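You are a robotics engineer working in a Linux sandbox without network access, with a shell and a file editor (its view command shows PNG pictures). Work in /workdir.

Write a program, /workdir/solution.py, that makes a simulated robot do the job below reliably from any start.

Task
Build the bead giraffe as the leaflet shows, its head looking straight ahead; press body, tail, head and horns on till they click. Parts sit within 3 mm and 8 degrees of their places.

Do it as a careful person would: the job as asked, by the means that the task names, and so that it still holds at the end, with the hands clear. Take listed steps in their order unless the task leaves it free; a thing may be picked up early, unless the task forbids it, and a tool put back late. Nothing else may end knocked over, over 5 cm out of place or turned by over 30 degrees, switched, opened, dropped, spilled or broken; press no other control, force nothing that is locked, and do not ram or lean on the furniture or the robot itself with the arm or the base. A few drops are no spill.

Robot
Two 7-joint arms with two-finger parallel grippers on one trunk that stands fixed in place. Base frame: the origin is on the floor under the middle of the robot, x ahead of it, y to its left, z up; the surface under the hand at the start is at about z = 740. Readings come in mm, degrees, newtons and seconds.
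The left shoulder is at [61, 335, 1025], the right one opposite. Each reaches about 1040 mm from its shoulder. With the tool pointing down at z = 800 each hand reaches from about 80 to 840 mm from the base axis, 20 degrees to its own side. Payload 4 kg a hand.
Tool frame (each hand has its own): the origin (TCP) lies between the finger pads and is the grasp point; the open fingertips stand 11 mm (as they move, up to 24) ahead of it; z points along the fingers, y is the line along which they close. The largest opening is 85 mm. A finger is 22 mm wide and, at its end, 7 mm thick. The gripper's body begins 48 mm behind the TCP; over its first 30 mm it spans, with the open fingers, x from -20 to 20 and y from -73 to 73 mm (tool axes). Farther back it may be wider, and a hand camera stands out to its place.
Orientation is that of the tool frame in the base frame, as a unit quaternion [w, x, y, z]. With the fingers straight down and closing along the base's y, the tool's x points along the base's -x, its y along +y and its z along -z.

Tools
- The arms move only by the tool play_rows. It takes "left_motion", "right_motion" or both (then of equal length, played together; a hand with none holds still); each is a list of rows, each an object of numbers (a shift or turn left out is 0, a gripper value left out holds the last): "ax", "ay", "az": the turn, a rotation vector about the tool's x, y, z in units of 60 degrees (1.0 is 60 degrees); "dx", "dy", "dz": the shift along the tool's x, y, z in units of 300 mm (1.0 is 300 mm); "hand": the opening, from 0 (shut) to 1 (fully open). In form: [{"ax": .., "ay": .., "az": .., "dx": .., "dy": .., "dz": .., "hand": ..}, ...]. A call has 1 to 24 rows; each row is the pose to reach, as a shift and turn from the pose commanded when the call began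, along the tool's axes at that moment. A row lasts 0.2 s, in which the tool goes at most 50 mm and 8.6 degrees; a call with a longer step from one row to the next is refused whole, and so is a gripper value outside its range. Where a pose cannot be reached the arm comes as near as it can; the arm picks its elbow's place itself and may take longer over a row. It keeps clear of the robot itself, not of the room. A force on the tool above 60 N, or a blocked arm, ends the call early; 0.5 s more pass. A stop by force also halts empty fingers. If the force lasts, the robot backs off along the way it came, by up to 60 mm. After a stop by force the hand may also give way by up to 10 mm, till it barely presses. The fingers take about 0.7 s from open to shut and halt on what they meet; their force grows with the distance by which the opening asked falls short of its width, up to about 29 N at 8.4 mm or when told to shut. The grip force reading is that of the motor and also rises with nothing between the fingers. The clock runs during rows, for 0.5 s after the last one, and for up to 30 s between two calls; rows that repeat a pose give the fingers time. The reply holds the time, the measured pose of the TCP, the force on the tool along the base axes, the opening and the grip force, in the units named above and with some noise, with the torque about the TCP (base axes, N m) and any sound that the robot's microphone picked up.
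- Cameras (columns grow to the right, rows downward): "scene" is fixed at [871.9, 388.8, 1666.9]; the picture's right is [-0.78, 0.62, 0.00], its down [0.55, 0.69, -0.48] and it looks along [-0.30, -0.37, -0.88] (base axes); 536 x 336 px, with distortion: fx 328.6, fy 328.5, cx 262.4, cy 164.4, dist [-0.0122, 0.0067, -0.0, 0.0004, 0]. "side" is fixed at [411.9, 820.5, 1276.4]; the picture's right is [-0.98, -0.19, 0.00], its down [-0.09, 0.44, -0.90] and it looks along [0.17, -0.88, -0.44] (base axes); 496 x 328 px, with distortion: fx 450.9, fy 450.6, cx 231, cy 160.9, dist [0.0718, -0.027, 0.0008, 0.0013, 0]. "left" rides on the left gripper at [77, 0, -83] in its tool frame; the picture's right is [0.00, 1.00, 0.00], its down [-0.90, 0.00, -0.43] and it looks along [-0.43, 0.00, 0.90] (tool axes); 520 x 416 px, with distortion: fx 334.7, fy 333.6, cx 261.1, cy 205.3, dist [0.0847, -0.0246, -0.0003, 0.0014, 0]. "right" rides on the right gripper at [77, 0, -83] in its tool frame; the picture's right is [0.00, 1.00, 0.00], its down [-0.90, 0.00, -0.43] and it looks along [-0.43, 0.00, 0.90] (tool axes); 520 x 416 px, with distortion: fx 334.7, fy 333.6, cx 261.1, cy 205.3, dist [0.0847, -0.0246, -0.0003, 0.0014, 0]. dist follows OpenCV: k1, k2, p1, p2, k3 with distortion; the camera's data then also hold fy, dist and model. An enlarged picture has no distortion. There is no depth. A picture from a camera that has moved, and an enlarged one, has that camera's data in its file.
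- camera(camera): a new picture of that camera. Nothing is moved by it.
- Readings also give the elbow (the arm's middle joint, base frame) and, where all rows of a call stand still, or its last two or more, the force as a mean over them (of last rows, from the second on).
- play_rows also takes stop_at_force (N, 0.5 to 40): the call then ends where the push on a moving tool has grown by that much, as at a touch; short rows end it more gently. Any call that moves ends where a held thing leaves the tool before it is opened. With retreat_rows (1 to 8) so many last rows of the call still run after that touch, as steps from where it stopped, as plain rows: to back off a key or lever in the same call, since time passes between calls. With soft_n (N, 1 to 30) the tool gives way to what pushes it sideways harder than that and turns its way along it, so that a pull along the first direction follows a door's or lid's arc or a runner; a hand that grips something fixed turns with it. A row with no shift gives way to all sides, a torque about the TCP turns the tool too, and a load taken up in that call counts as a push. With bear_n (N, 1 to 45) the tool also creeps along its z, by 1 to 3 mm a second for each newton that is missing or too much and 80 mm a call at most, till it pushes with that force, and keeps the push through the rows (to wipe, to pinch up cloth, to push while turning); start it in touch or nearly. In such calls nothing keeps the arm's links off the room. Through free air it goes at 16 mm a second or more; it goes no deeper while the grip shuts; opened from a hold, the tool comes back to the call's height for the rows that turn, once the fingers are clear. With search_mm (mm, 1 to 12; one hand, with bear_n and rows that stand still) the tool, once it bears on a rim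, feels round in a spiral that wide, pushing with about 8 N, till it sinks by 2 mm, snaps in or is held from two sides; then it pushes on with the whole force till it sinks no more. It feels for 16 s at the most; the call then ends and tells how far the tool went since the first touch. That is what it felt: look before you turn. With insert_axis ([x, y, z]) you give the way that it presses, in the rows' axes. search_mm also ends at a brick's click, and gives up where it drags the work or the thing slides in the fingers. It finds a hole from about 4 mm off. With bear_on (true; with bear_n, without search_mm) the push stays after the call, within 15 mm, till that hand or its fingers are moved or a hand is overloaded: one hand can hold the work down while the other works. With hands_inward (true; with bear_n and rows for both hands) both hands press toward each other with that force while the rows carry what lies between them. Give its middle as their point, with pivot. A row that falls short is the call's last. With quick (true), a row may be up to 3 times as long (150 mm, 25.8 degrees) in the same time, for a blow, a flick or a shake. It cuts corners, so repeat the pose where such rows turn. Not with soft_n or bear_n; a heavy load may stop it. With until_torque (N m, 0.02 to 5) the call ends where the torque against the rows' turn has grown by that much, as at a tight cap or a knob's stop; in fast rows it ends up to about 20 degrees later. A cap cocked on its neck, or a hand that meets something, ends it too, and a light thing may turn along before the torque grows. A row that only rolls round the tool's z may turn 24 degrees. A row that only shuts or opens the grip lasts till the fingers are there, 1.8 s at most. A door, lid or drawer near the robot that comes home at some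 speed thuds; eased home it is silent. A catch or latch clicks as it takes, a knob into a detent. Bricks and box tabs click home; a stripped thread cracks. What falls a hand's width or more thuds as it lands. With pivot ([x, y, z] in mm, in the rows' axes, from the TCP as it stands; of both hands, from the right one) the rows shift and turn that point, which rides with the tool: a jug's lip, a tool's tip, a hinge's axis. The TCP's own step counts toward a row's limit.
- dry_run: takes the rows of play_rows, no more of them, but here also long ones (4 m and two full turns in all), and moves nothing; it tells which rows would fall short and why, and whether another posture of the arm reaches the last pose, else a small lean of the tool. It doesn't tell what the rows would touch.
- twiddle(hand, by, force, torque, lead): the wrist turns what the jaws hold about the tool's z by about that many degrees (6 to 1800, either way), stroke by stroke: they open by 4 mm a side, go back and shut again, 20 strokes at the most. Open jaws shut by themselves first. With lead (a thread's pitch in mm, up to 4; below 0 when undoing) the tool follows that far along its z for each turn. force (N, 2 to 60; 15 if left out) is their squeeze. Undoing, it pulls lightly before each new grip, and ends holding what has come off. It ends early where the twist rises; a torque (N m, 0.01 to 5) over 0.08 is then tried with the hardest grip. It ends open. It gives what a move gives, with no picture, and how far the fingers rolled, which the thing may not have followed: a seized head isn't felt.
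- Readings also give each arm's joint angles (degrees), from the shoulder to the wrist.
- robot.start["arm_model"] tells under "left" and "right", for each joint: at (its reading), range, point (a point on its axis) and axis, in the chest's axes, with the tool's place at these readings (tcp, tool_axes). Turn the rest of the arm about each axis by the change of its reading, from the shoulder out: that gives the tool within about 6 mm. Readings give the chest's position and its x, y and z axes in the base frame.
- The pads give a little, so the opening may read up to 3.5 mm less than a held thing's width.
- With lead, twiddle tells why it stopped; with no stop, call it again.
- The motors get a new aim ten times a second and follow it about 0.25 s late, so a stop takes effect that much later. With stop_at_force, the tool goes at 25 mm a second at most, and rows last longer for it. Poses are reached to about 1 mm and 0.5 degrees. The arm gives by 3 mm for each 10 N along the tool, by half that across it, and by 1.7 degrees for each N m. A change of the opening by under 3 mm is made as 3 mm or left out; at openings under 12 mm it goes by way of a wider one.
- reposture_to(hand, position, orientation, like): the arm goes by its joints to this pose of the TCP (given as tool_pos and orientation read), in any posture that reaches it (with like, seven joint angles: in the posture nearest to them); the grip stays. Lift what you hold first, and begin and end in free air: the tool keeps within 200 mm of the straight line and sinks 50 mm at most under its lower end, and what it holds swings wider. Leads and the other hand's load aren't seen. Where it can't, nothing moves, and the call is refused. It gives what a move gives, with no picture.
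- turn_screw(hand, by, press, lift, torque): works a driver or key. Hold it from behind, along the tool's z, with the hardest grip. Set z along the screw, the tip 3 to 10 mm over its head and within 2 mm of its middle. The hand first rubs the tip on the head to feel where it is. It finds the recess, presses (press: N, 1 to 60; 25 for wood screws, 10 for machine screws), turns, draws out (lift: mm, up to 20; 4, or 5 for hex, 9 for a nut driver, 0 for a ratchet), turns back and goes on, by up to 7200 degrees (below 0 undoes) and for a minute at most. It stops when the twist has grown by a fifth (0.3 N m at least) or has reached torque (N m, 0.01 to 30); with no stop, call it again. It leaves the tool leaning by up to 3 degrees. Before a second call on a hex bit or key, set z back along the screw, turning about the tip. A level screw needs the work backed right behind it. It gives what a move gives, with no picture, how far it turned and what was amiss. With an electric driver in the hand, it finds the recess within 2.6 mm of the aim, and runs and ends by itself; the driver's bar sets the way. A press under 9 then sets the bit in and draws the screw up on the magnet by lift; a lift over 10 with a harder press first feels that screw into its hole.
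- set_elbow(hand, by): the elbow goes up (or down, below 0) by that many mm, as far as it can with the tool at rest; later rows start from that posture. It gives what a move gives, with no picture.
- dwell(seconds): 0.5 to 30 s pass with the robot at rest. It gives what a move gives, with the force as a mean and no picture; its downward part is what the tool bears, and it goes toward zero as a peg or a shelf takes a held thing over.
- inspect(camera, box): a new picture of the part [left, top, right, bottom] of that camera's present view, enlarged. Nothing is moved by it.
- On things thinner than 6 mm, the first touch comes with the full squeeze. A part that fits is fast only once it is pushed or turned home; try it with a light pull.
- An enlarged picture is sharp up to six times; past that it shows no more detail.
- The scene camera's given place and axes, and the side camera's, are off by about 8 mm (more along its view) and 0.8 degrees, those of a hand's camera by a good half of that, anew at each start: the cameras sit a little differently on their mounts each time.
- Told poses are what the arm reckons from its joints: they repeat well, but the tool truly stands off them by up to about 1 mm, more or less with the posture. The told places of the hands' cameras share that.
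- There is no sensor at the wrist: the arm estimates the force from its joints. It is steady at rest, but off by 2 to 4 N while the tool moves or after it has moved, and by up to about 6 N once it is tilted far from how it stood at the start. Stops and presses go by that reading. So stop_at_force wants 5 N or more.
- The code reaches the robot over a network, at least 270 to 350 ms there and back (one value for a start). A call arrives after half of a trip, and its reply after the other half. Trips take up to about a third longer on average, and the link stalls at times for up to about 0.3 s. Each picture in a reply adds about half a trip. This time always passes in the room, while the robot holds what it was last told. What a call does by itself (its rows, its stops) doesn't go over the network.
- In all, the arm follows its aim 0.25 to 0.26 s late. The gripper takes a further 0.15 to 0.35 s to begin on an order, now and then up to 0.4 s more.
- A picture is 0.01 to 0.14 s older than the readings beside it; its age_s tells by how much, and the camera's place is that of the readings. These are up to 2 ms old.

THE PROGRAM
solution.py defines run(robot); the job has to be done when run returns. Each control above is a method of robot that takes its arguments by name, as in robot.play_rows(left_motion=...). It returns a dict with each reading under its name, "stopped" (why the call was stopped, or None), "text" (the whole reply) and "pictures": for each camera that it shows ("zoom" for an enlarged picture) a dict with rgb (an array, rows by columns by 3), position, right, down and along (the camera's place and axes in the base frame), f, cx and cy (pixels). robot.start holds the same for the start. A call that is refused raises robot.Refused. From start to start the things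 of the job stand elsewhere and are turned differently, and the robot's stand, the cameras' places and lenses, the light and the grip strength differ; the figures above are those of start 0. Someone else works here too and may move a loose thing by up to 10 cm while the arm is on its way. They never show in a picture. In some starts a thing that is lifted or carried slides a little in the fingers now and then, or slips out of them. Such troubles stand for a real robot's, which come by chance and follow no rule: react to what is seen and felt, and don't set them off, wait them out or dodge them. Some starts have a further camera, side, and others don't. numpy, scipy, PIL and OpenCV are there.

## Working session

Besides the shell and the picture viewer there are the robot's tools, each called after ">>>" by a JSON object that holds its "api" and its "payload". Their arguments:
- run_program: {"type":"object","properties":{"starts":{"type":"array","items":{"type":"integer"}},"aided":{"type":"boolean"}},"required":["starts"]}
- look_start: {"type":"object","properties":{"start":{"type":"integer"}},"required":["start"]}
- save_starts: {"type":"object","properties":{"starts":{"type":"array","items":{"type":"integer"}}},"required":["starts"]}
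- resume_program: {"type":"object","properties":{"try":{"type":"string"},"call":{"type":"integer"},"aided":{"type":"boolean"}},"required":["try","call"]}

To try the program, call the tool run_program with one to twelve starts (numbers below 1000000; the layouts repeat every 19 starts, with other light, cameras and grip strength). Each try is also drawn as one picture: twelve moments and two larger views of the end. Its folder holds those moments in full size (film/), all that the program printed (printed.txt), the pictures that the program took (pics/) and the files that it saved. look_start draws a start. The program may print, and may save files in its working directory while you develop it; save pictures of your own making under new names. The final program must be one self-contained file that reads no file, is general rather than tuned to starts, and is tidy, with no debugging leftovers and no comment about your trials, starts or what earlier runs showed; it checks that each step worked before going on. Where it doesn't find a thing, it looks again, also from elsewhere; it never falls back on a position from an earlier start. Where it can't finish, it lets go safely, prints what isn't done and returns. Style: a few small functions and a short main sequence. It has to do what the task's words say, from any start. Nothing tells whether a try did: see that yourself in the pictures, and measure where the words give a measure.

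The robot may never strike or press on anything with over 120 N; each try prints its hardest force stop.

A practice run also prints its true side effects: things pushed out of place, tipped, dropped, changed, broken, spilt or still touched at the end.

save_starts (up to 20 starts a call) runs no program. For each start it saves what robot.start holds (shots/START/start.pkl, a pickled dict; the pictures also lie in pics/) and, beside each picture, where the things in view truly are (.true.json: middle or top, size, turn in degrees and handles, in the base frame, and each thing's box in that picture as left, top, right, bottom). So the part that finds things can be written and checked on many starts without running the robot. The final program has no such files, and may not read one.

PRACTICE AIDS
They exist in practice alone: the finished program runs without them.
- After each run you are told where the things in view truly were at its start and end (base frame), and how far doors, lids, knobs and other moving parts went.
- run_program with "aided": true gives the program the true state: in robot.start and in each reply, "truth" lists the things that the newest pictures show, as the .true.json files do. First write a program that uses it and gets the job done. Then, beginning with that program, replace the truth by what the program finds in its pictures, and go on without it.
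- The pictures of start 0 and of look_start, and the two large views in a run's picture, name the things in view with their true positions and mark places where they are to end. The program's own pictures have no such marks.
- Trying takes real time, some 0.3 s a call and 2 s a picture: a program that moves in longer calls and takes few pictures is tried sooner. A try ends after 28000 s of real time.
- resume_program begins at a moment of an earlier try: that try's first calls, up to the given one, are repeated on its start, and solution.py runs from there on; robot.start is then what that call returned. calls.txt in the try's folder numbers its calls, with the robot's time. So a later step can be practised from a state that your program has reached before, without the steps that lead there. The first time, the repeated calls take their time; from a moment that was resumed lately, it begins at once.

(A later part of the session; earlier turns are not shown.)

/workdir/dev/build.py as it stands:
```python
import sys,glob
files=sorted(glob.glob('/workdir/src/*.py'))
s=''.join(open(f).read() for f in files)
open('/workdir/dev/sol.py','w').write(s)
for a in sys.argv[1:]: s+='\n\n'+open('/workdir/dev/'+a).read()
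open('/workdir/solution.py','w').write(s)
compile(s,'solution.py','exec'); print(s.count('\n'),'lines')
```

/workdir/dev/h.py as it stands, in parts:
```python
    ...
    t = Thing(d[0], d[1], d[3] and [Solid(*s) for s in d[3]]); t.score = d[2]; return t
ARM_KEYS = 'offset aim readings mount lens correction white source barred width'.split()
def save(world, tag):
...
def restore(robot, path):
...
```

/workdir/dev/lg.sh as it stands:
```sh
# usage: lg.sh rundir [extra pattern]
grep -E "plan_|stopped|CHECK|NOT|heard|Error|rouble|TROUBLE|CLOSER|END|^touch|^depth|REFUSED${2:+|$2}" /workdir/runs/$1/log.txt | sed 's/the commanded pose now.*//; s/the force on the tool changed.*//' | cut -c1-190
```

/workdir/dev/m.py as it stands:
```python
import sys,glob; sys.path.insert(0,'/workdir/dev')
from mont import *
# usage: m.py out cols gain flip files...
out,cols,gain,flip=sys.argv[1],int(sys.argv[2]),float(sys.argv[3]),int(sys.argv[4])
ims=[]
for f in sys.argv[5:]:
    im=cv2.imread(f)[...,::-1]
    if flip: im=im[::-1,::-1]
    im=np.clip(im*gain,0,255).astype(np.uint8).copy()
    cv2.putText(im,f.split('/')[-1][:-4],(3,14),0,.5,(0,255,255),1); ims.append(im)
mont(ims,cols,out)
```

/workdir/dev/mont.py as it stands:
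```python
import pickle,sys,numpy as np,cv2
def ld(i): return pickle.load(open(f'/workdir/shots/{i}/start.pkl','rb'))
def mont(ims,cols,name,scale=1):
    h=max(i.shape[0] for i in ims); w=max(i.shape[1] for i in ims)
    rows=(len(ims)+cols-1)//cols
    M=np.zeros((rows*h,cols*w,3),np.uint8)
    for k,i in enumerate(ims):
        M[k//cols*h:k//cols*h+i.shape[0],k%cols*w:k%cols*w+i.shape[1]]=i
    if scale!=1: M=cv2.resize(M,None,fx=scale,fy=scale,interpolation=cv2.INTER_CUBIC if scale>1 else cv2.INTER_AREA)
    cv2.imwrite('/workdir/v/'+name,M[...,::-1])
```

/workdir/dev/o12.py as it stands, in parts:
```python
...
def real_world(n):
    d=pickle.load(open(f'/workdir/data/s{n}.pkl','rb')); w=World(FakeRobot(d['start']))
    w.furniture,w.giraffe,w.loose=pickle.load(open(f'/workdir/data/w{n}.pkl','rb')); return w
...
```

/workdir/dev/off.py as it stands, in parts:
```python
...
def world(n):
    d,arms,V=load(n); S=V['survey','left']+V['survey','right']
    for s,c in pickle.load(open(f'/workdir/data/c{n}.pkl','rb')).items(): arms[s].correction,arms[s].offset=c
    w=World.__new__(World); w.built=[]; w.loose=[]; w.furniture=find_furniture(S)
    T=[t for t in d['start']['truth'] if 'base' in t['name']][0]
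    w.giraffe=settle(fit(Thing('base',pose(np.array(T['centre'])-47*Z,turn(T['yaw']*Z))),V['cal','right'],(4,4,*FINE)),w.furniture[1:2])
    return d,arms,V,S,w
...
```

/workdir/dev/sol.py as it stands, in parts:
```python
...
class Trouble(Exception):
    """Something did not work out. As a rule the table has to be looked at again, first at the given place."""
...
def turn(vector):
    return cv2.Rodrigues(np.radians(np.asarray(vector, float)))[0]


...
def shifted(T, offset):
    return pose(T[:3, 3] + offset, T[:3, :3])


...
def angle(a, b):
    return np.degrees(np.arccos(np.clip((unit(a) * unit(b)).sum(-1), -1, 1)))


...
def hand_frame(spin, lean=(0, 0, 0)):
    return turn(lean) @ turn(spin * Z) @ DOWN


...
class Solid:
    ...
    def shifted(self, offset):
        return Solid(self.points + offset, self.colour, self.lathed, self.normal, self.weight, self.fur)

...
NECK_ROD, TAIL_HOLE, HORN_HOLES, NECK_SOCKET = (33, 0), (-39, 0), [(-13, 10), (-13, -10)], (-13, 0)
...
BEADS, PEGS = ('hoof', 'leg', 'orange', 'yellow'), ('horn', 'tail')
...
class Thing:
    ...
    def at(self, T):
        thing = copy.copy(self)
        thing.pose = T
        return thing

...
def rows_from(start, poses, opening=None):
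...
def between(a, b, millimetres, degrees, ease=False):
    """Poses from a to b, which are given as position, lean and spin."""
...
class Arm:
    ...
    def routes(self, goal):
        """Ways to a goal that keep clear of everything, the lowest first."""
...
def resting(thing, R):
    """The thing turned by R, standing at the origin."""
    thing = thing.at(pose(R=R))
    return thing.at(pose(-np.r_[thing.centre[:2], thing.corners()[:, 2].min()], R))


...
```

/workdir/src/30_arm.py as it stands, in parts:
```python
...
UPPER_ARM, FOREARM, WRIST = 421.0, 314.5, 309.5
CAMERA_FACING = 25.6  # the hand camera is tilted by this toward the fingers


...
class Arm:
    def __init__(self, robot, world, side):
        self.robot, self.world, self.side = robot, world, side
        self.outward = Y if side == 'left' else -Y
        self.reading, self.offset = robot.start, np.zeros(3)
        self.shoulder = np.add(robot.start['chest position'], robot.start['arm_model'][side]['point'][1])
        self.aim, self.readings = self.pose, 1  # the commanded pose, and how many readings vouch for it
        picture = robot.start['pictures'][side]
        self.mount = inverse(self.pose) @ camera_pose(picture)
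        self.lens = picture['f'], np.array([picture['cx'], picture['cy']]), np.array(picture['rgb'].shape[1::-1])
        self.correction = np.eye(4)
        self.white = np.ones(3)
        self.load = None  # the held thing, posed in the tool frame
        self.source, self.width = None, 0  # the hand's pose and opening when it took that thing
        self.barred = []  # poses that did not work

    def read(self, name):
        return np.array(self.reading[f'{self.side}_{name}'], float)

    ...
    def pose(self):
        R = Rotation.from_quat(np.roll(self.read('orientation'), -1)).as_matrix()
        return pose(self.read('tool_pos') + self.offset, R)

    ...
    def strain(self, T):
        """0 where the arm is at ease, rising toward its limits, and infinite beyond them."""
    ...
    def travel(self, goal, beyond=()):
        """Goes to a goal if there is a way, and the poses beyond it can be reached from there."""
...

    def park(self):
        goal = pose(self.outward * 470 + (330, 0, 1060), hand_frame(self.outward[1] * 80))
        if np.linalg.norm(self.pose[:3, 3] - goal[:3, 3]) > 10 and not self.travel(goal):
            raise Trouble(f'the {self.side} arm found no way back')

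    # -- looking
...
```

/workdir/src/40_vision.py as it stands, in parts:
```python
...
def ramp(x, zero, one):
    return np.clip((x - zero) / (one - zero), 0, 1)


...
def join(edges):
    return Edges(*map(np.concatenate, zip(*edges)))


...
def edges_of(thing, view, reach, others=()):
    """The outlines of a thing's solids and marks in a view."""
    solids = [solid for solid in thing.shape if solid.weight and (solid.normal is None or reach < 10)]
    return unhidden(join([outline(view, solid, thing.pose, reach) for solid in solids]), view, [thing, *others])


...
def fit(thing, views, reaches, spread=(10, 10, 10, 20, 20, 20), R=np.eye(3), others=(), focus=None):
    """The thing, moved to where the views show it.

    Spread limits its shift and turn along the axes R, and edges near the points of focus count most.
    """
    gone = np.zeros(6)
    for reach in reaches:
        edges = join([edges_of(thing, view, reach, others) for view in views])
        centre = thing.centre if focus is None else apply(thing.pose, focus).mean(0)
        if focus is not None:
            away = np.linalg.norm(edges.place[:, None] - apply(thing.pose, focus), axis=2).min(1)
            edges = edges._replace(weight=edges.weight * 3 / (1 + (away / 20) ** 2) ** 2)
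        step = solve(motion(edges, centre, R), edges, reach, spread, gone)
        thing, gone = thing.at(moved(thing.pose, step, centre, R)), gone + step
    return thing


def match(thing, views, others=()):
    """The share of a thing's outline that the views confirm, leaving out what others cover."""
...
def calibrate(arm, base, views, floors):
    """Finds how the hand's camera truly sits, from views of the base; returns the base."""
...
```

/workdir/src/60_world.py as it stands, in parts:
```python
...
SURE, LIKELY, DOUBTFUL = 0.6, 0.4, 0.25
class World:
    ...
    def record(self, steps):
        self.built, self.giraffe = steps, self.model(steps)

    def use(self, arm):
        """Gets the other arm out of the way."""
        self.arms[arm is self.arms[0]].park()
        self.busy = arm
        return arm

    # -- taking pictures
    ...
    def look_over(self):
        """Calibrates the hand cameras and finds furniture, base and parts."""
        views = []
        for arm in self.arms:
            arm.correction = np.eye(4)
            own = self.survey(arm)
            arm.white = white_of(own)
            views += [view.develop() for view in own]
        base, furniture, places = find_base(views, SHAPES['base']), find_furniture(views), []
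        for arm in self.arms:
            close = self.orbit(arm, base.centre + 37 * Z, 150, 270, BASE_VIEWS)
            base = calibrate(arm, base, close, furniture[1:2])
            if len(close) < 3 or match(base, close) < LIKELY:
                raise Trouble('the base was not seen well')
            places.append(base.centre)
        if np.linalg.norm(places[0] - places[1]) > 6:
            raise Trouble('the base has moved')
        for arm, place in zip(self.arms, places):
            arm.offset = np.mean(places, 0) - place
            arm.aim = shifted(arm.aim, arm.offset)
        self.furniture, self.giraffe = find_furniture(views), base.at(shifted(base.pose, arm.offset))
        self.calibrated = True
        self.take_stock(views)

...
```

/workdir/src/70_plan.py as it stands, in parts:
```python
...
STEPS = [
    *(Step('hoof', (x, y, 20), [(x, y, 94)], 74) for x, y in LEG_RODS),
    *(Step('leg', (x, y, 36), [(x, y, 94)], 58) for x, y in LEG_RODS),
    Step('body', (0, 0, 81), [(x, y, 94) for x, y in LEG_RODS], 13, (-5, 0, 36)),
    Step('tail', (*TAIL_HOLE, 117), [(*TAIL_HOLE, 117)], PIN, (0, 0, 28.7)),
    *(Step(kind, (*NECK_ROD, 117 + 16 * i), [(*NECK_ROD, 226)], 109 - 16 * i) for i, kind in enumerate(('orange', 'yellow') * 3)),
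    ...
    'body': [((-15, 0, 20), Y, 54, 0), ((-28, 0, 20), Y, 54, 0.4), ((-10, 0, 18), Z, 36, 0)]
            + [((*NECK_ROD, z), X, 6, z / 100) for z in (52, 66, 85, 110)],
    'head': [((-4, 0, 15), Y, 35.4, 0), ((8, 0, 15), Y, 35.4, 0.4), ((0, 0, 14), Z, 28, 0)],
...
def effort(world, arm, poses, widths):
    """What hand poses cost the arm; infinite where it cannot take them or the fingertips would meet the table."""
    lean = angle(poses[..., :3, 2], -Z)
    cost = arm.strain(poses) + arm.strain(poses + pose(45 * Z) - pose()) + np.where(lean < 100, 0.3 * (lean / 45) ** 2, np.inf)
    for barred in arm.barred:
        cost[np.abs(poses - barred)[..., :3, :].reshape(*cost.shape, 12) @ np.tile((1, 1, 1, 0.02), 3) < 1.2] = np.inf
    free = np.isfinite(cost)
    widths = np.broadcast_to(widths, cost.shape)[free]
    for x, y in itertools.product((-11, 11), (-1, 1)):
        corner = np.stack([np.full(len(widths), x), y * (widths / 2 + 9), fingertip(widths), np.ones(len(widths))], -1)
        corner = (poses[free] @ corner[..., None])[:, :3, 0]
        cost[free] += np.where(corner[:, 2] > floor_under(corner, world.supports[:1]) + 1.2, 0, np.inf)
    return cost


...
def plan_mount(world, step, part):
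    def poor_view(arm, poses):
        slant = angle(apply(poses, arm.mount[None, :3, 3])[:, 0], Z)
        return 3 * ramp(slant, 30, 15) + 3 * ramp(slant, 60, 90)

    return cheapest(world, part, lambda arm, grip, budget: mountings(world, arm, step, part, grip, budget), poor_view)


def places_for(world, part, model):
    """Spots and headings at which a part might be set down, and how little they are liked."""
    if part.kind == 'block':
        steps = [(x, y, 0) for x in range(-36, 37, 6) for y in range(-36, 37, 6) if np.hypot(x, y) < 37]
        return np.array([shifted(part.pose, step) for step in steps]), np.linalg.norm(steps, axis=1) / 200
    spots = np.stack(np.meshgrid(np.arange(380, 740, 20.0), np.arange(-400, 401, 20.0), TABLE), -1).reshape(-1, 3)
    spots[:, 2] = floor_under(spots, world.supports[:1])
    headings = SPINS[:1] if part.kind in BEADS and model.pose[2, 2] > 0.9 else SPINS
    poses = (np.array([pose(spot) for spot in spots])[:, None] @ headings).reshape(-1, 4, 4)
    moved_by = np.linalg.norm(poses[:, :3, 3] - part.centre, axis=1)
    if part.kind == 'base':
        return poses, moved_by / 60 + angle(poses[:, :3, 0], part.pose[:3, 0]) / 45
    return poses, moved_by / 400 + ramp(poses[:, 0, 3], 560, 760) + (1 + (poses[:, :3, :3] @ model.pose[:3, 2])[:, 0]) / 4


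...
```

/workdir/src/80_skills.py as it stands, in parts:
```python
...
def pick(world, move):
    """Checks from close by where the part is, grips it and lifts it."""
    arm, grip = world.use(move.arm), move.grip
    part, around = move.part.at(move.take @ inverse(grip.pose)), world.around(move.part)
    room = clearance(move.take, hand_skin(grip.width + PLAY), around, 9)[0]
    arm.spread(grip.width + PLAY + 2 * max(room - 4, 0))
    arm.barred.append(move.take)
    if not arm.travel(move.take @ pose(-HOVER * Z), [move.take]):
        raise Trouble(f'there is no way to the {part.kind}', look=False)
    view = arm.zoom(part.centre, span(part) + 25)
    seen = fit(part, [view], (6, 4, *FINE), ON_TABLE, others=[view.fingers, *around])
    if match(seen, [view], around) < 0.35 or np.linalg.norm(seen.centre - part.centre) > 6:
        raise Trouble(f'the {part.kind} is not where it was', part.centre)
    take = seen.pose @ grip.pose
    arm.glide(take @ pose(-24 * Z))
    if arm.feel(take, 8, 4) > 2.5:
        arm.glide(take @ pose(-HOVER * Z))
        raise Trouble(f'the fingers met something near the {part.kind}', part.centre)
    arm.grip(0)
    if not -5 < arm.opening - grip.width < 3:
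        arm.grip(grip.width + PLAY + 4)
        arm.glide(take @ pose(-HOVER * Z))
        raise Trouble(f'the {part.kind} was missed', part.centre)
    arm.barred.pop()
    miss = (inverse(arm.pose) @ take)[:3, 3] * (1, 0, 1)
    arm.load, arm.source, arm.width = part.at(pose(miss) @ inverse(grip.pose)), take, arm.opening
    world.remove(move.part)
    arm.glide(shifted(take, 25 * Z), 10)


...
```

```bash
cd /workdir; grep -h -A1 "inspect.*in_place\|inspect.*score" runs/023_start11/log.txt | grep -v "^--" | head -0; grep -B1 "fit score" runs/023_start11/log.txt | grep -v "^--" | paste - - | awk '{print $1, $6, $NF}' | head -14 | tr '\n' ';'; echo; grep -B1 "fit score" runs/023_start2/log.txt | grep -v "^--" | paste - - | awk '{print $1, $6, $NF}' | tr '\n' ';'; echo; bash dev/lg.sh 023_start2 | grep -E "depth|touch|TROUBLE" | tr '\n' ';'; echo;  bash dev/lg.sh 023_start3 | cut -c1-150 | head -20
```

```text
184 hoof[455.6 0.54;189 hoof[455.8 0.53;218 hoof[445.6 0.50;221 hoof[445.8 0.49;244 hoof[389.5 0.47;351 hoof[389.6 0.00;458 hoof[389.8 0.00;563 hoof[389.6 0.00;668 hoof[389.6 0.00;773 hoof[389.7 0.00;923 hoof[382.9 0.43;1031 hoof[382.7 0.00;1140 hoof[382.5 0.00;1248 hoof[382.7 0.00;
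165 hoof[604.3 0.50;168 hoof[604.2 0.44;191 hoof[566.8 0.53;194 hoof[566.6 0.45;218 hoof[599.7 0.48;221 hoof[599.2 0.41;244 hoof[571.6 0.54;247 hoof[571.3 0.46;270 leg[605.2 0.84;294 leg[567.1 0.83;317 leg[600.7 0.85;357 leg[572.8 0.85;412 body[586.9 0.74;468 tail[585. 0.75;492 orange[586. 0.70;514 yellow[586. 0.40;518 yellow[586.4 0.77;540 orange[586.3 0.83;578 yellow[585.9 0.40;582 yellow[586.6 0.90;620 orange[585.8 0.81;680 yellow[585.5 0.87;709 head[586.3 0.84;746 horn[ 0.54;750 horn[ 0.60;821 horn[ 0.45;825 horn[ 0.50;
depth hoof (0, 0) 8.1 8.1;depth hoof (0, 0) 7.8 7.8;depth hoof (0, 0) 8.1 8.1;depth hoof (0, 0) 8.2 8.2;depth leg (0, 0) 7.3 7.3;depth leg (0, 0) 8.1 8.1;depth leg (0, 0) 8.0 8.0;depth leg (0, 0) 8.8 8.8;depth body (0, 0) 7.9 7.9;touch [ 0.2 -0.4  2.2];touch [-0.3  0.   0.5] [-1.8  3.7 17.6];depth tail (0, 0) -0.1 -0.1;depth tail (0, 0) 1.1 1.1;depth tail (0.8, 0) 7.8 7.8;touch [0.7 0.3 3. ];touch [0.6 0.4 1.2] [-2.9  0.1 22.7];depth orange (0, 0) 8.5 8.5;depth yellow (0, 0) 8.0 8.0;depth orange (0, 0) 7.9 7.9;depth yellow (0, 0) 7.9 7.9;depth orange (0, 0) 8.4 8.4;depth yellow (0, 0) 8.3 8.3;depth head (0, 0) 2.7 11.5;depth horn (0, 0) 7.4 7.4;touch [ 0.2 -0.1  2. ];touch [ 1.7 -0.4 -0.5] [ 2.8 -0.3 19.8];depth horn (0, 0) -1.7 -1.7;depth horn (0, 0) -0.3 -0.3;depth horn (0.8, 0) 7.5 7.5;touch [0.3 0.1 2.1];touch [-1.2  0.5 -0.3] [-5.4 -1.2 20.5];
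CHECKPOINT 126 looked
  plan_shift cpu2 r c2.1 w34 tip[-33.    0.   40.5] lean0/0 b37 base[532.1 -14.8 756. ] y-174.4 t0.0 s0.00
CHECKPOINT 151 0 prepared
  plan_mount cpu0 r c0.1 w21 tip[0.  0.  3.5] lean0/0 b35 hoof[496.3 119.8 748. ] y-9.1 t0.0 s0.70
TROUBLE the giraffe is not where it was
CHECKPOINT 252 looked
  plan_mount cpu0 l c0.1 w21 tip[0.  0.  3.5] lean0/0 b35 hoof[496.4 121.5 748. ] y-3.0 t0.0 s0.69
depth hoof (0, 0) 9.0 9.0
CLOSER [ 741. -105.  746.] 130 out ['body[783.2 -56.7 773. ] y-129.7 t90.0 s0.63', 'head[ 732.9 -130.2  760. ] y2.3 t0.0 s0.71'] in ['body[783.1 -56.7
    trouble = persist(world, build, step)
TypeError: Edges.__new__() missing 7 required positional arguments: 'place', 'outward', 'offset', 'strength', 'weight', 'solid', and 'colour'
END real 507 cpu 71 MB 250
```

```bash
cd /workdir; python3 dev/m.py a.png 4 1 0 runs/023_start11/ov/0{184,189,244,351}.jpg runs/023_start2/ov/0{168,514,746,825}.jpg; cat runs/023_start3/printed.txt | head -3 | cut -c1-200; grep -n "fit sight_giraffe" runs/023_start3/log.txt | head -4 | cut -c1-200; grep -n "^giraffe" runs/023_start3/log.txt; grep -n "set_down" runs/023_start3/log.txt | cut -c1-150
```

```text
 = join([edges_of(thing, view, reach, others) for view in views])
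  File "solution.py", line 665, in join
    return Edges(*map(np.concatenate, zip(*edges)))
153:  fit sight_giraffe base[431.8 -15.7 750. ] y-179.9 t0.0 s0.84 moved [ 12.4 -16.3   0. ] [ 0.  -0.  -0.5] match 0.09
264:  fit sight_giraffe base[370.1  10.8 750. ] y180.0 t0.0 s0.81 moved [-0.1 -0.2 -0. ] [0. 0. 0.] match 0.83
266:  fit sight_giraffe base[370.3  10.8 750. ] y180.0 t0.0 s0.81 moved [ 0.3  0.  -0. ] [-0.  0. -0.] match 0.94
91:giraffe base[532.1 -14.8 756. ] y-174.4 t0.0 s0.00 missing {}
222:giraffe base[370.2  11.1 750. ] y179.9 t0.0 s0.81 missing {}
125:137 t229 shift>set_down>travel r 8 [453.    0.3 830.2] F [-0.3 -0.4 -0.8] o 33.9 
126:138 t231 shift>set_down>glide r 6 [453.5   0.4 818.5] F [ 0.3 -1.1 -2.5] o 33.9 
127:139 t235 shift>set_down>feel r 14 [453.4   0.5 803.8] F [-1.5  0.2  0.7] o 33.9 
128:140 t236 shift>set_down>glide r 2 [453.3   0.5 803.8] F [-0.9  0.8 -0.2] o 33.9 
129:141 t238 set_down>let_go>grip r 3 [453.3   0.5 803.8] F [-0.8  1.5 -0.1] o 44.1 
130:142 t240 shift>set_down>glide r 8 [453.4   0.3 858.5] F [-1.1  0.1 -0.4] o 44.1 
156:167 t283 empty_hands>set_down>travel r 20 [496.2 121.4 800.5] F [-1.3 -1.1  1.1] o 19.1 
157:168 t285 empty_hands>set_down>travel r 2 [496.6 120.9 792.6] F [ 1.  -0.3  0.6] o 19.1 
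158:169 t287 empty_hands>set_down>glide r 6 [496.4 121.3 781. ] F [0.3 0.1 0.8] o 19.1 
159:170 t290 empty_hands>set_down>feel r 14 [496.5 121.5 766.2] F [-0.8  0.6  3.5] o 19.1 
160:171 t292 empty_hands>set_down>glide r 2 [496.5 121.4 766.2] F [-0.2  1.1  1.7] o 19.1 
161:172 t293 set_down>let_go>grip r 3 [496.5 121.4 766.2] F [-0.3  0.9  1.2] o 29.6 
162:173 t296 empty_hands>set_down>glide r 8 [496.5 121.2 821. ] F [ 0.7  0.5 -0.6] o 29.6 
```

View /workdir/v/a.png

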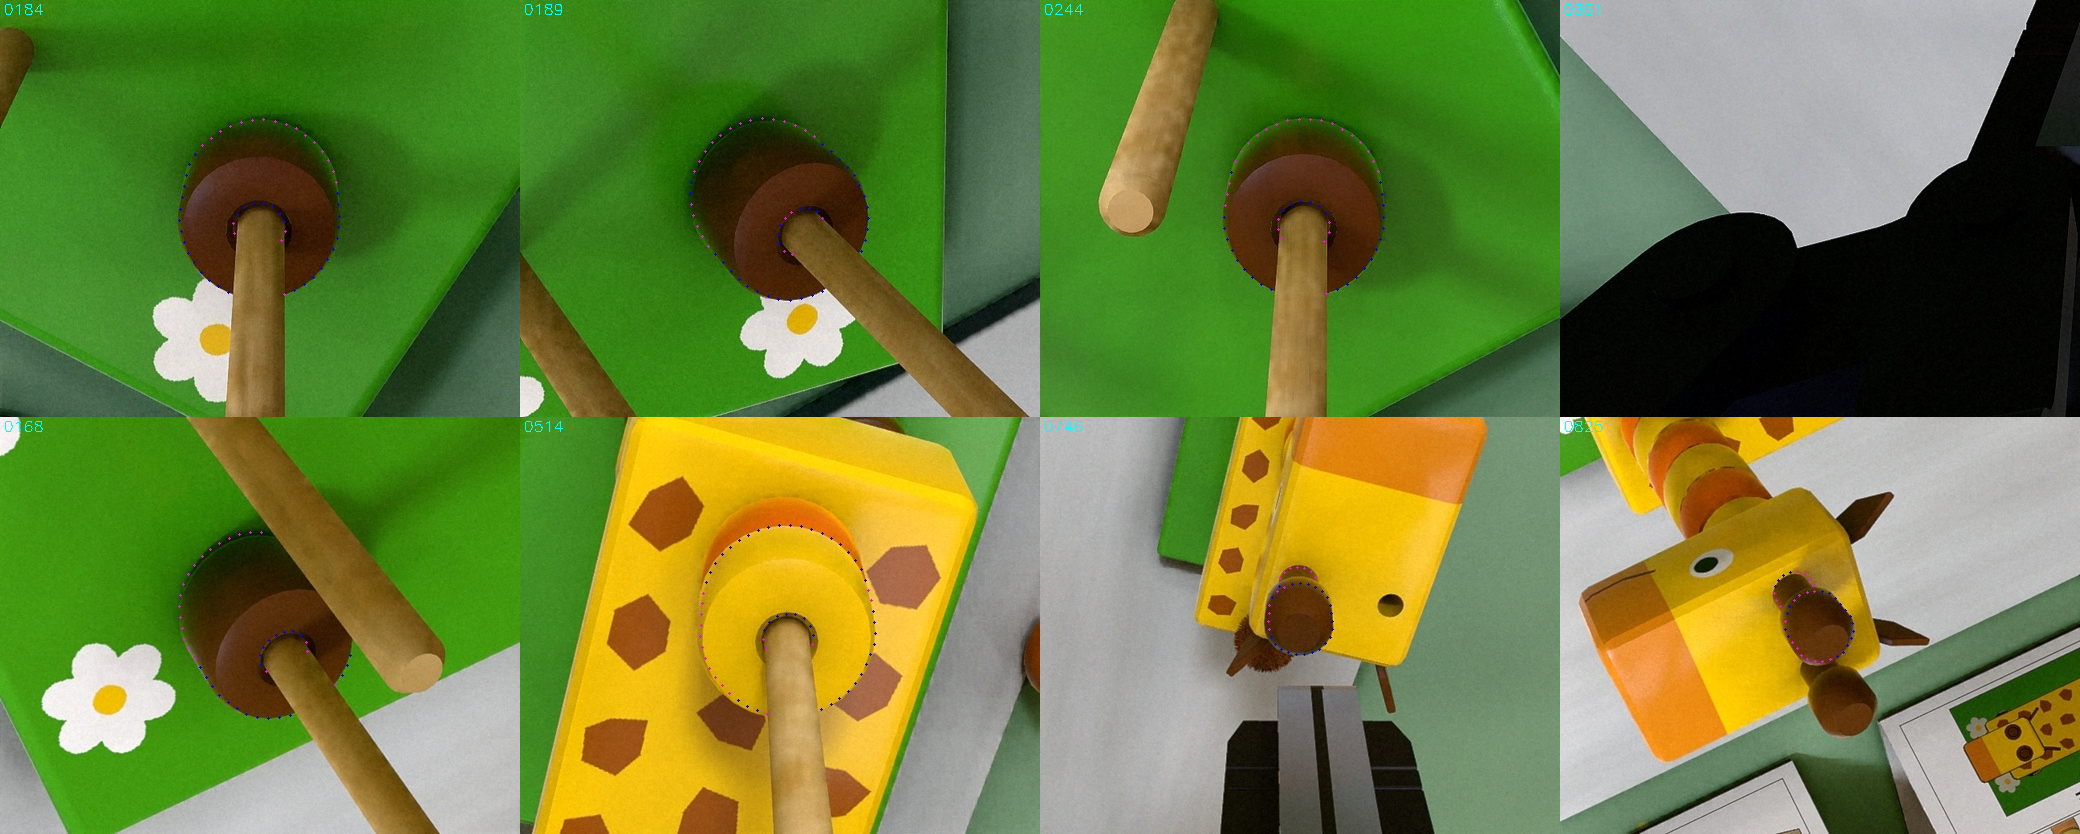

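```bash
cd /workdir; grep -E "plan_(mount|shift).*(horn|tail|head|body)" runs/023_start2/log.txt runs/02[12]_start0/log.txt | cut -d: -f2 | cut -c1-140; cat dev/off.py; cat dev/o15.py
```

```text
  plan_shift cpu1 l c2.2 w6 tip[33.  -6.9 48. ] lean30/60 b75 body[771.8 -30.2 773. ] y-149.6 t90.0 s0.66
  plan_mount cpu0 l c0.1 w54 tip[-12.3   0.   12.5] lean20/20 b55 body[580.4 140.2 764. ] y135.2 t0.0 s0.66
  plan_mount cpu0 r c0.9 w20 tip[-4.1  0.  13.4] lean58/20 b52 tail[ 598.2 -377.5  749. ] y-125.7 t77.7 s0.75
  plan_mount cpu0 r c0.0 w35 tip[-4.  0.  7.] lean0/0 b33 head[ 734.1 -241.8  760. ] y115.9 t0.0 s0.67
  plan_mount cpu0 r c2.0 w12 tip[-4.5  0.  22. ] lean1/90 b46 horn[ 659.3 -402.9  746.2] y-150.5 t89.0 s0.67
  plan_mount cpu0 r c1.6 w12 tip[-4.4  0.  15.2] lean10/80 b38 horn[ 560.  -380.   747.6] y180.0 t90.0 s0.62
  plan_mount cpu0 r c1.6 w12 tip[-4.4  0.  15.2] lean10/80 b38 horn[ 560.  -400.   747.6] y180.0 t90.0 s0.67
  plan_mount cpu0 r c2.4 w12 tip[-4.5  0.  16. ] lean1/90 b48 horn[ 659.3 -402.9  746.2] y-150.5 t89.0 s0.67
  plan_mount cpu0 r c1.9 w12 tip[-4.4  0.  15.2] lean10/80 b38 horn[ 560.  -380.   747.6] y180.0 t90.0 s0.62
  plan_mount cpu0 r c1.9 w12 tip[-4.4  0.  15.2] lean10/80 b38 horn[ 560.  -400.   747.6] y180.0 t90.0 s0.67
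  plan_mount cpu0 r c1.7 w12 tip[-4.5  0.  22. ] lean1/90 b46 horn[ 659.3 -402.9  746.2] y-150.5 t89.0 s0.67
  plan_shift cpu1 r c1.2 w32 tip[4.5 0.  6.7] lean0/0 b87 horn[ 558.3 -336.3  752.1] y-127.5 t89.9 s0.62
  plan_mount cpu0 r c2.1 w12 tip[-4.5  0.  22. ] lean0/90 b46 horn[ 559.6 -379.8  746.1] y135.0 t89.9 s0.62
  plan_mount cpu0 r c0.0 w35 tip[-4.  0.  7.] lean0/0 b36 head[ 694.1 -148.7  760. ] y69.1 t0.0 s0.72
  plan_mount cpu0 r c2.4 w12 tip[-2.8  0.  22. ] lean4/90 b47 horn[ 573.6 -406.7  746.2] y-39.5 t88.0 s0.73
  plan_mount cpu0 r c0.0 w35 tip[-4.  0.  7.] lean0/0 b36 head[ 694.1 -148.7  760. ] y69.1 t0.0 s0.72
  plan_mount cpu0 r c1.8 w12 tip[-4.5  0.  22. ] lean2/90 b46 horn[ 573.6 -406.7  746.2] y-39.5 t88.0 s0.73
  plan_mount cpu0 r c2.3 w12 tip[-2.8  0.  15.5] lean8/80 b39 horn[ 495.2 -290.1  752.2] y100.9 t87.7 s0.73
import os; os.environ['OMP_NUM_THREADS']=os.environ['OPENBLAS_NUM_THREADS']='1'
import pickle,sys,time; sys.path.insert(0,'/workdir/dev')
from mont import *
from sol import *
cv2.setNumThreads(1)
np.set_printoptions(precision=2,suppress=True,linewidth=200)
class A:
    def __init__(s): s.correction=np.eye(4); s.white=np.ones(3); s.opening=85; s.offset=np.zeros(3); s.pose=pose()
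    fingers=Arm.fingers
MOUNT=pose((77,0,-83),np.array([[0,1,0],[-.902,0,-.432],[-.432,0,.902]]).T)
def load(n):
    d=pickle.load(open(f'/workdir/data/s{n}.pkl','rb')); arms={'left':A(),'right':A()}; V={}
    for t,s,c in d['log']:
        arms[s].pose=camera_pose(c)@inverse(MOUNT); V.setdefault((t,s),[]).append(View(c,arms[s]))
    for s,a in arms.items():
        a.white=white_of(V['survey',s])
        for v in V['survey',s]+V['cal',s]: v.develop()
    return d,arms,V
def draw(view,things,gain=1.4,reach=1.5,others=()):
    im=np.clip(view.rgb*gain/view.arm.white,0,255).astype(np.uint8)
    for t in things:
        E=edges_of(t,view,reach,others)
        for p,o,s,w in zip(view.project(E.place)[0],E.offset,E.strength,E.weight):
            if w>0: im[int(round(p[1])),int(round(p[0]))]=(0,0,255) if s>0 and abs(o)<.6 else (255,0,255)
    return im
def tilt(t): return angle(t.pose[:3,2],Z)
def yaw(t): return np.degrees(np.arctan2(t.pose[1,0],t.pose[0,0]))
def world(n):
    d,arms,V=load(n); S=V['survey','left']+V['survey','right']
    for s,c in pickle.load(open(f'/workdir/data/c{n}.pkl','rb')).items(): arms[s].correction,arms[s].offset=c
    w=World.__new__(World); w.built=[]; w.loose=[]; w.furniture=find_furniture(S)
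    T=[t for t in d['start']['truth'] if 'base' in t['name']][0]
    w.giraffe=settle(fit(Thing('base',pose(np.array(T['centre'])-47*Z,turn(T['yaw']*Z))),V['cal','right'],(4,4,*FINE)),w.furniture[1:2])
    return d,arms,V,S,w
def check(n,d,w):
    nb=0; left=list(w.loose); out=[]; errs=[]
    for t in d['start']['truth']:
        k=t['name'].split()[0 if 'bead' in t['name'] else 1]
        if k=='base': continue
        if k=='neck': k=['orange','yellow'][nb%2]; nb+=1
        c=lambda x: point(x.pose,[0,0,72.5]) if x.kind=='body' and tilt(x)<10 else x.centre
        if k=='body': m=[x for x in left if x.kind==k]
        else: m=[x for x in left if x.kind==k and np.linalg.norm(x.centre-t['centre'])<6]
        if not m: out.append(f"MISSING {k} {t['centre']} {t['tilt']}"); continue
        x=m[0]; left.remove(x); ti=tilt(x); ti=min(ti,180-ti)
        if k!='body': errs.append(np.linalg.norm(x.centre-t['centre']))
        if abs(ti-min(t['tilt'],180-t["tilt"]))>12 or x.score<.5: out.append(f"{k} tilt {ti:.0f}/{t['tilt']} s{x.score:.2f}")
    print(n,'err max %.1f mean %.1f'%(max(errs),np.mean(errs)),out,'|',' '.join(f"{x.kind}({x.score:.2f},{tilt(x):.0f})"+('' if x.kind in('head','horn','tail','block') else str(x.centre.round())) for x in left))
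def beads(d):
    nb=0
    for t in d['start']['truth']:
        k=t['name'].split()[0]
        if k=='neck': k=['orange','yellow'][nb%2]; nb+=1
        if k in BEADS: th=Thing(k,pose()); yield th.at(pose(t['centre']-th.bulk.middle)),t['tilt']
def crops(views,place,things,size=90,out=200,count=7,gain=1.4):
    ims=[]; place=np.array(place,float)
    for v in best_views(views,place,count):
        p,q=v.project(place); k=out/(size*v.f/q[2])
        M=np.array([[k,0,out/2-k*p[0]],[0,k,out/2-k*p[1]]])
        im=cv2.warpAffine(np.clip(v.rgb*gain/v.arm.white,0,255).astype(np.uint8),M,(out,out),flags=cv2.INTER_CUBIC)
        for t in things:
            if t.distance(place)>size: continue
            E=edges_of(t,v,1.5)
            for u,o,s,w in zip(v.project(E.place)[0]@M[:,:2].T+M[:,2],E.offset,E.strength,E.weight):
                if w>0 and 0<u[0]<out-1 and 0<u[1]<out-1: cv2.circle(im,(int(round(u[0])),int(round(u[1]))),0,(0,0,255) if s>.3 and abs(o)<.8 else (255,0,255),-1)
        ims.append(im)
    return ims+[np.zeros((out,out,3),np.uint8)]*(count-len(ims))
from o12 import *
import sol
w=real_world(1); g0=w.giraffe
for s in STEPS[:17]: w.attach(s)
G17=w.giraffe; w.attach(STEPS[17]); G18a=w.giraffe; w.giraffe=G17; w.attach(STEPS[18]); G18b=w.giraffe
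h=[t for t in w.loose if t.kind=='horn'][0]
h=h.at(pose((520,-330,746),turn(180*Z))@resting(h,turn(90*Y)).pose); w.loose=[h]
for yw in (-90,0,90,180):
  print('yaw',yw)
  for x in (380,420,460,500,560,640,700):
    row=[]
    for y in (-200,-120,0,120,200):
        P=pose((x,y,746),turn(yw*Z)); c=[]
        for G,s in ((G18a,STEPS[18]),(G18b,STEPS[17])):
            w.giraffe=G.at(P); c.append(plan_mount(w,s,h).cost)
        row.append('%4.1f/%4.1f'%tuple(c))
    print(x,*row,sep='   ')
```

```bash
cd /workdir; grep -B9 "TROUBLE the fingers met" runs/023_start11/log.txt | cut -c1-210; grep -B7 "TROUBLE the body slipped" runs/023_start11/log.txt | cut -c1-170; ls runs/023_start11/ov | tail -32 | tr '\n' ' '
```

```text
1659 t2628 use>park>travel l 20 [ 346.   361.2 1018.2] F [ 0.8 -0.9  0.6] o 27.5 
1660 t2630 use>park>travel l 9 [ 329.6  469.4 1060. ] F [ 1.5 -0.8 -0.7] o 27.5 
1661 t2632 pick>spread>grip r 3 [ 329.4 -469.7 1060.1] F [ 2.5  0.  -1.4] o 23.2 
1663 t2637 shift>pick>travel r 20 [785.9  36.4 818.1] F [ 1.2 -1.6  0.4] o 23.2 
1664 inspect shift>pick>zoom
  fit pick body[778.7 130.6 773. ] y-15.7 t90.0 s0.76 moved [-0.4  0.9  0. ] [0.  0.  0.2] match 0.85
1665 t2640 shift>pick>glide r 6 [793.   60.3 798.2] F [ 2.1 -1.8 -1.2] o 23.2 
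1666 t2642 shift>pick>feel r 9 [794.3  66.4 791.4] F [ 2.4 -1.4 -1.4] o 23.2 right hand out of reach, approached as far as the arm can: row 5 (row 5: joint 1 at its end (1 is at the shoulder); short by 4.0 mm a
1667 t2644 shift>pick>glide r 6 [786.3  37.  819.6] F [ 3.1 -1.2 -0.7] o 23.2 
TROUBLE the fingers met something near the body
1710 t2777 shift>pick>travel r 8 [773.  -10.3 827.6] F [ 2.6 -0.5  0.1] o 12.8 
1711 inspect shift>pick>zoom
  fit pick body[778.6 133.3 773. ] y-15.8 t90.0 s0.70 moved [-0.8  2.4  0. ] [0.  0.  0.1] match 0.79
1712 t2780 shift>pick>glide r 6 [777.9  11.6 803.6] F [ 2.2 -1.  -1.1] o 12.8 
1713 t2782 shift>pick>feel r 9 [782.1  26.  785.2] F [ 1.6 -1.2  1. ] o 12.8 
1714 t2784 shift>pick>grip r 3 [782.3  25.8 785.2] F [ 2.1 -1.3  0.9] o 6.1 
1715 t2786 shift>pick>glide r 7 [782.2  26.2 810.6] F [ 2.7 -1.2  0. ] o 0.0 stopped in row 7 (right hand): the held thing left the tool; the commanded pose is now the me
TROUBLE the body slipped
1357.jpg 1465.jpg 1578.jpg 1585.jpg 1586.jpg 1587.jpg 1595.jpg 1599.jpg 1606.jpg 1607.jpg 1608.jpg 1616.jpg 1622.jpg 1639.jpg 1647.jpg 1648.jpg 1649.jpg 1657.jpg 1664.jpg 1688.jpg 1711.jpg 1735.jpg 1744.jpg 1745.jpg 1746.jpg 1754.jpg 1760.jpg 1782.jpg 1804.jpg 1826.jpg 1848.jpg 1870.jpg 
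```

```bash
cd /workdir; cp -r src /tmp/src_023; python3 - <<'E'
import re
def sub(f,a,b):
    p='src/'+f; s=open(p).read(); assert s.count(a)==1,(f,a,s.count(a)); open(p,'w').write(s.replace(a,b))
# posture
sub('30_arm.py',"CAMERA_FACING = 25.6  # the hand camera is tilted by this toward the fingers\n","AT_EASE = [-85, 35, -105, 103, 35, 90, 85]  # joint angles of a parked arm\n")
sub('30_arm.py','''    def park(self):
        goal = pose(self.outward * 470 + (330, 0, 1060), hand_frame(self.outward[1] * 80))
        if np.linalg.norm(self.pose[:3, 3] - goal[:3, 3]) > 10 and not self.travel(goal):
            raise Trouble(f'the {self.side} arm found no way back')
''','''    def wound(self):
        """Whether the shoulder joints have drifted toward their ends."""
        yaw, pitch, roll = self.read('joint angles')[:3]
        return pitch < 3 or not -120 < yaw < 80 or not -145 < roll < 70

    def park(self):
        """Takes the hand out to the side, and unwinds the arm there if need be."""
        goal = pose(self.outward * 470 + (330, 0, 1060), hand_frame(self.outward[1] * 80))
        there = np.linalg.norm(self.pose[:3, 3] - goal[:3, 3]) < 10 or self.travel(goal)
        if not there and not self.travel(shifted(self.aim, max(1120 - self.aim[2, 3], 0) * Z)):
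            raise Trouble(f'the {self.side} arm found no way back')
        if not there or self.wound():
            try:
                self.reading = self.robot.reposture_to(
                    hand=self.side, position=goal[:3, 3].tolist(), like=AT_EASE,
                    orientation=np.roll(Rotation.from_matrix(goal[:3, :3]).as_quat(), 1).tolist())
            except self.robot.Refused as refusal:
                if not there:
                    raise Trouble(f'the {self.side} arm found no way back: {refusal}')
            self.aim, self.readings = self.pose, 1
''')
sub('30_arm.py',"self.barred = []  # poses that did not work","self.tried = []  # poses that were tried for the present step")
sub('60_world.py','''        self.arms[arm is self.arms[0]].park()
''','''        self.arms[arm is self.arms[0]].park()
        if arm.wound():
            arm.park()
''')
sub('60_world.py','"""Gets the other arm out of the way."""','"""Gets an arm ready, and the other one out of its way."""')
sub('60_world.py','''            base = calibrate(arm, base, close, furniture[1:2])
            if len(close) < 3 or match(base, close) < LIKELY:
''','''            base = calibrate(arm, base, close, furniture[1:2]) if len(close) > 2 else None
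            if not base or match(base, close) < LIKELY:
''')
sub('40_vision.py','''    for reach in reaches:
        edges = join([edges_of(thing, view, reach, others) for view in views])''','''    for reach in reaches if views else ():
        edges = join([edges_of(thing, view, reach, others) for view in views])''')
sub('70_plan.py','''    for barred in arm.barred:
        cost[np.abs(poses - barred)[..., :3, :].reshape(*cost.shape, 12) @ np.tile((1, 1, 1, 0.02), 3) < 1.2] = np.inf
''','''    for tried in arm.tried:
        cost += 1.5 * (np.abs(poses - tried)[..., :3, :].reshape(*cost.shape, 12) @ np.tile((1, 1, 1, 0.02), 3) < 1.2)
''')
sub('70_plan.py',"[((*NECK_ROD, z), X, 6, z / 100) for z in (52, 66, 85, 110)]","[((*NECK_ROD, z), X, 6, z / 35 - 1) for z in (52, 66, 85, 110)]")
sub('70_plan.py','''def places_for(world, part, model):''','''def awkwardness(world, poses):
    """For poses of the base, how hard it is to bring a level hand to the horns from the giraffe's side."""
    hands = np.array([pose((*NECK_ROD, 257), turn(heading * Z) @ hand_frame(180, -lean * Y))
                      for heading in (-105, -90, -75, 75, 90, 105) for lean in (70, 85)])
    return np.min([arm.strain(poses[:, None] @ hands).min(1) for arm in world.arms], 0)


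def places_for(world, part, model):''')
sub('70_plan.py','''angle(poses[:, :3, 0], part.pose[:3, 0]) / 45
''','''angle(poses[:, :3, 0], part.pose[:3, 0]) / 45 + 5 * awkwardness(world, poses)
    if part.kind in PEGS:
        moved_by += 600 * ramp(np.abs(poses[:, 1, 3]), 100, 400)  # both arms should reach it
''')
s=open('src/80_skills.py').read().replace('arm.barred','arm.tried'); open('src/80_skills.py','w').write(s)
s=open('src/90_main.py').read().replace('arm.barred','arm.tried'); open('src/90_main.py','w').write(s)
s=open('dev/h.py').read().replace('source barred width','source tried width'); open('dev/h.py','w').write(s)
sub('80_skills.py',"    arm.tried.pop()\n","")
sub('80_skills.py','''        raise Trouble(f'the {part.kind} is not where it was', part.centre)
''','''        raise Trouble(f'the {part.kind} is not where it was', None if part.kind == 'base' else part.centre)
''')
E
python3 dev/build.py; cat > dev/o15.py <<'E'
from o12 import *
w=real_world(1); g0=w.giraffe
h=[t for t in w.loose if t.kind=='horn'][0]
h0=resting(h,turn(90*Y))
for yw in map(int,sys.argv[1:]):
  print('yaw',yw)
  for x in (360,400,460,560,680):
    row=[]
    for y in (-200,-100,0):
        P=pose((x,y,746),turn(yw*Z)); c=[]
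        w.loose=[h.at(pose((580 if x<500 else 440,y/2+130,746),turn(180*Z))@h0.pose)]
        for a,s in ((STEPS[17],STEPS[18]),(STEPS[18],STEPS[17])):
            w.giraffe=g0.at(P); w.record(STEPS[:17]+[a]); c.append(plan_mount(w,s,w.loose[0]).cost)
        row.append('%4.1f (%4.1f)'%(min(c),awkwardness(w,P[None])[0]))
    print(x,*row,sep='   ')
E
cd dev; time (python3 o15.py -90 -45 0 45 > /tmp/a.txt & python3 o15.py 90 135 180 -135 > /tmp/b.txt; wait); paste /tmp/a.txt /tmp/b.txt
```

```text
1650 lines
yaw -90	yaw 90
360    1.6 ( 0.0)    2.0 ( 0.0)    2.1 ( 0.0)	360    2.0 ( 0.0)    2.1 ( 0.0)    2.2 ( 0.0)
400    1.5 ( 0.0)    2.1 ( 0.0)    2.1 ( 0.0)	400    1.7 ( 0.0)    2.2 ( 0.0)    2.2 ( 0.0)
460    1.5 ( 0.0)    1.6 ( 0.0)    2.3 ( 0.0)	460    1.5 ( 0.0)    2.3 ( 0.0)    5.3 ( 0.0)
560    1.2 ( 0.0)    1.2 ( 0.0)    1.2 ( 0.0)	560    1.2 ( 0.0)    1.2 ( 0.0)    1.2 ( 0.0)
680    1.2 ( 0.0)    1.2 ( 0.0)    1.2 ( 0.0)	680    1.2 ( 0.0)    1.2 ( 0.0)    1.2 ( 0.0)
yaw -45	yaw 135
360    1.5 ( 0.0)    1.5 ( 0.0)    1.5 ( 0.0)	360    1.5 ( 0.0)    1.5 ( 0.0)    1.5 ( 0.0)
400    1.5 ( 0.0)    1.5 ( 0.0)    1.5 ( 0.0)	400    1.5 ( 0.0)    1.5 ( 0.0)    1.5 ( 0.0)
460    1.5 ( 0.0)    1.5 ( 0.0)    1.5 ( 0.0)	460    1.5 ( 0.0)    1.5 ( 0.0)    1.5 ( 0.0)
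560    1.3 ( 0.0)    1.4 ( 0.0)    1.4 ( 0.0)	560    1.3 ( 0.0)    1.3 ( 0.0)    1.3 ( 0.0)
680    1.3 ( 0.0)    1.3 ( 0.0)    1.3 ( 0.0)	680    1.3 ( 0.0)    1.3 ( 0.0)    1.3 ( 0.0)
yaw 0	yaw 180
360    1.5 ( 0.0)    1.5 ( 0.0)    1.5 ( 0.0)	360    1.5 ( 0.0)    1.6 ( 0.0)    1.6 ( 0.0)
400    1.5 ( 0.0)    1.5 ( 0.0)    1.5 ( 0.0)	400    1.5 ( 0.0)    1.5 ( 0.0)    1.6 ( 0.0)
460    1.5 ( 0.0)    1.5 ( 0.0)    1.5 ( 0.0)	460    1.5 ( 0.0)    1.5 ( 0.0)    1.5 ( 0.0)
560    1.2 ( 0.0)    1.2 ( 0.0)    1.2 ( 0.0)	560    1.2 ( 0.0)    1.2 ( 0.0)    1.2 ( 0.0)
680    1.2 ( 0.0)    1.2 ( 0.0)    1.2 ( 0.0)	680    1.2 ( 0.0)    1.2 ( 0.0)    1.2 ( 0.0)
yaw 45	yaw -135
360    1.5 ( 0.0)    1.5 ( 0.0)    1.6 ( 0.0)	360    1.5 ( 0.0)    1.5 ( 0.0)    1.6 ( 0.0)
400    1.6 ( 0.0)    1.5 ( 0.0)    1.6 ( 0.0)	400    1.5 ( 0.0)    1.5 ( 0.0)    1.6 ( 0.0)
460    1.5 ( 0.0)    1.5 ( 0.0)    2.0 ( 0.0)	460    1.5 ( 0.0)    1.5 ( 0.0)    1.6 ( 0.0)
560    1.2 ( 0.0)    1.3 ( 0.0)    1.4 ( 0.0)	560    1.2 ( 0.0)    1.3 ( 0.0)    1.3 ( 0.0)
680    1.2 ( 0.0)    1.3 ( 0.0)    1.3 ( 0.0)	680    1.2 ( 0.0)    1.3 ( 0.0)    1.3 ( 0.0)
real	1m7.472s
user	2m5.447s
sys	0m2.594s
```

```bash
cd /workdir; python3 - <<'E'
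def sub(f,a,b):
    p='src/'+f; s=open(p).read(); assert s.count(a)==1,(f,a,s.count(a)); open(p,'w').write(s.replace(a,b))
s=open('src/70_plan.py').read()
a=s.index('def awkwardness'); b=s.index('def places_for')
open('src/70_plan.py','w').write((s[:a]+s[b:]).replace(' + 5 * awkwardness(world, poses)',''))
E
cat > dev/m2.py <<'E'
def run(robot):
    world = restore(robot, '/workdir/runs/023_start11/cp1573.pkl')
    for a in world.arms: a.tried = []
    L, R = world.arms
    for arm in (R, L):
        print(arm.side, arm.read('joint angles'), arm.wound())
        t = arm.reading['time']
        arm.park()
        print(arm.side, arm.read('joint angles'), arm.read('tool_pos'), arm.reading['time'], arm.reading['text'].split('\n')[0][:200])
    world.giraffe = None; world.loose = []
    rng = np.random.default_rng(0); out = []
    for i in range(900):
        arm = world.arms[i % 2]
        p = np.array([rng.uniform(320, 740), rng.uniform(-300, 300), rng.uniform(900, 1030)])
        if i % 3: Rm = turn(rng.uniform(0, 360) * Z) @ hand_frame(180, -rng.uniform(40, 95) * Y)
        else: Rm = turn(rng.uniform(0, 360) * Z) @ hand_frame(rng.uniform(0, 360), -rng.uniform(0, 70) * Y)
        T = pose(p, Rm); st = float(arm.strain(T))
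        if not np.isfinite(st) and rng.random() < 0.6: continue
        texts = []
        for legs in itertools.islice(arm.routes(T), 0, 12, 2):
            poses = [T for p, q in legs for T in between(p, q, 150, 40)]
            try: texts.append(robot.dry_run(**{arm.side + '_motion': rows_from(arm.aim, poses)})['text'])
            except robot.Refused as e: texts.append('fall short REFUSED')
            if 'fall short' not in texts[-1] or len(texts) > 2: break
        out.append((arm.side, T, st, texts))
    pickle.dump(out, open('probe.pkl', 'wb'))
E
python3 dev/build.py h.py m2.py
```

```text
1799 lines
```

>>> {"api": "resume_program", "payload": {"try": "023_start11", "call": 1573}}

```text
start 11: the program ran to its end; ended at 2712 s after 891 calls; force stops 0; side effects: none; picture: runs/024_start11/film.png
truly, at the start (base frame, mm): giraffe base middle [487.0, 46.0, 792.0], turned -13.0 degrees; hoof bead middle [493.0, 197.0, 750.0], turned 99.0 degrees; leg bead middle [663.0, 178.0, 768.0], turned 1.0 degrees; hoof bead middle [471.0, -106.0, 748.0], turned 56.0 degrees; leg bead middle [745.0, 229.0, 768.0], turned 164.0 degrees; hoof bead middle [567.0, 217.0, 754.0], turned 48.0 degrees; leg bead middle [761.0, 165.0, 768.0], turned 163.0 degrees; hoof bead middle [617.0, -59.0, 754.0], turned -174.0 degrees; leg bead middle [714.0, 78.0, 768.0], turned -45.0 degrees; neck bead middle [503.0, -226.0, 751.0], turned -61.0 degrees; neck bead middle [363.0, -97.0, 748.0], turned -20.0 degrees; neck bead middle [597.0, -105.0, 754.0], turned -25.0 degrees; neck bead middle [538.0, -118.0, 754.0], turned -83.0 degrees; neck bead middle [654.0, 57.0, 754.0], turned 161.0 degrees; neck bead middle [672.0, 2.0, 754.0], turned -147.0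 degrees; giraffe body middle [764.0, 77.0, 773.0], turned -16.0 degrees
truly, at the end (base frame, mm): giraffe base middle [418.0, 40.0, 787.0], turned -14.0 degrees; hoof bead middle [383.0, 35.0, 768.0], turned -168.0 degrees; leg bead middle [663.0, 178.0, 768.0], turned 1.0 degrees; hoof bead middle [455.0, 50.0, 768.0], turned 34.0 degrees; leg bead middle [745.0, 229.0, 768.0], turned 164.0 degrees; hoof bead middle [390.0, 61.0, 768.0], turned 72.0 degrees; leg bead middle [761.0, 165.0, 768.0], turned 163.0 degrees; hoof bead middle [446.0, 13.0, 768.0], turned -110.0 degrees; leg bead middle [714.0, 78.0, 768.0], turned -45.0 degrees; neck bead middle [503.0, -226.0, 751.0], turned -61.0 degrees; neck bead middle [363.0, -97.0, 748.0], turned -20.0 degrees; neck bead middle [597.0, -105.0, 754.0], turned -25.0 degrees; neck bead middle [538.0, -118.0, 754.0], turned -83.0 degrees; neck bead middle [654.0, 57.0, 754.0], turned 161.0 degrees; neck bead middle [672.0, 2.0, 754.0], turned -147.0 degrees; giraffe body middle [764.0, 77.0, 773.0], turned -16.0 degrees
right [ 85.  -41.3  64.7 105.8  36.9  93.7  75.7] True
right [ -93.5   36.  -107.   102.7   34.1   89.4   82.6] [ 329.8 -469.8 1059.8] 2404.1 time: 2404.1
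left [ -10.4   50.5  -50.5   82.2   50.5   54.3 -121.1] False
left [ -83.5   50.2 -118.3  103.    44.   102.2   64.7] [ 330.   469.9 1059.5] 2411.8 time: 2411.8
```

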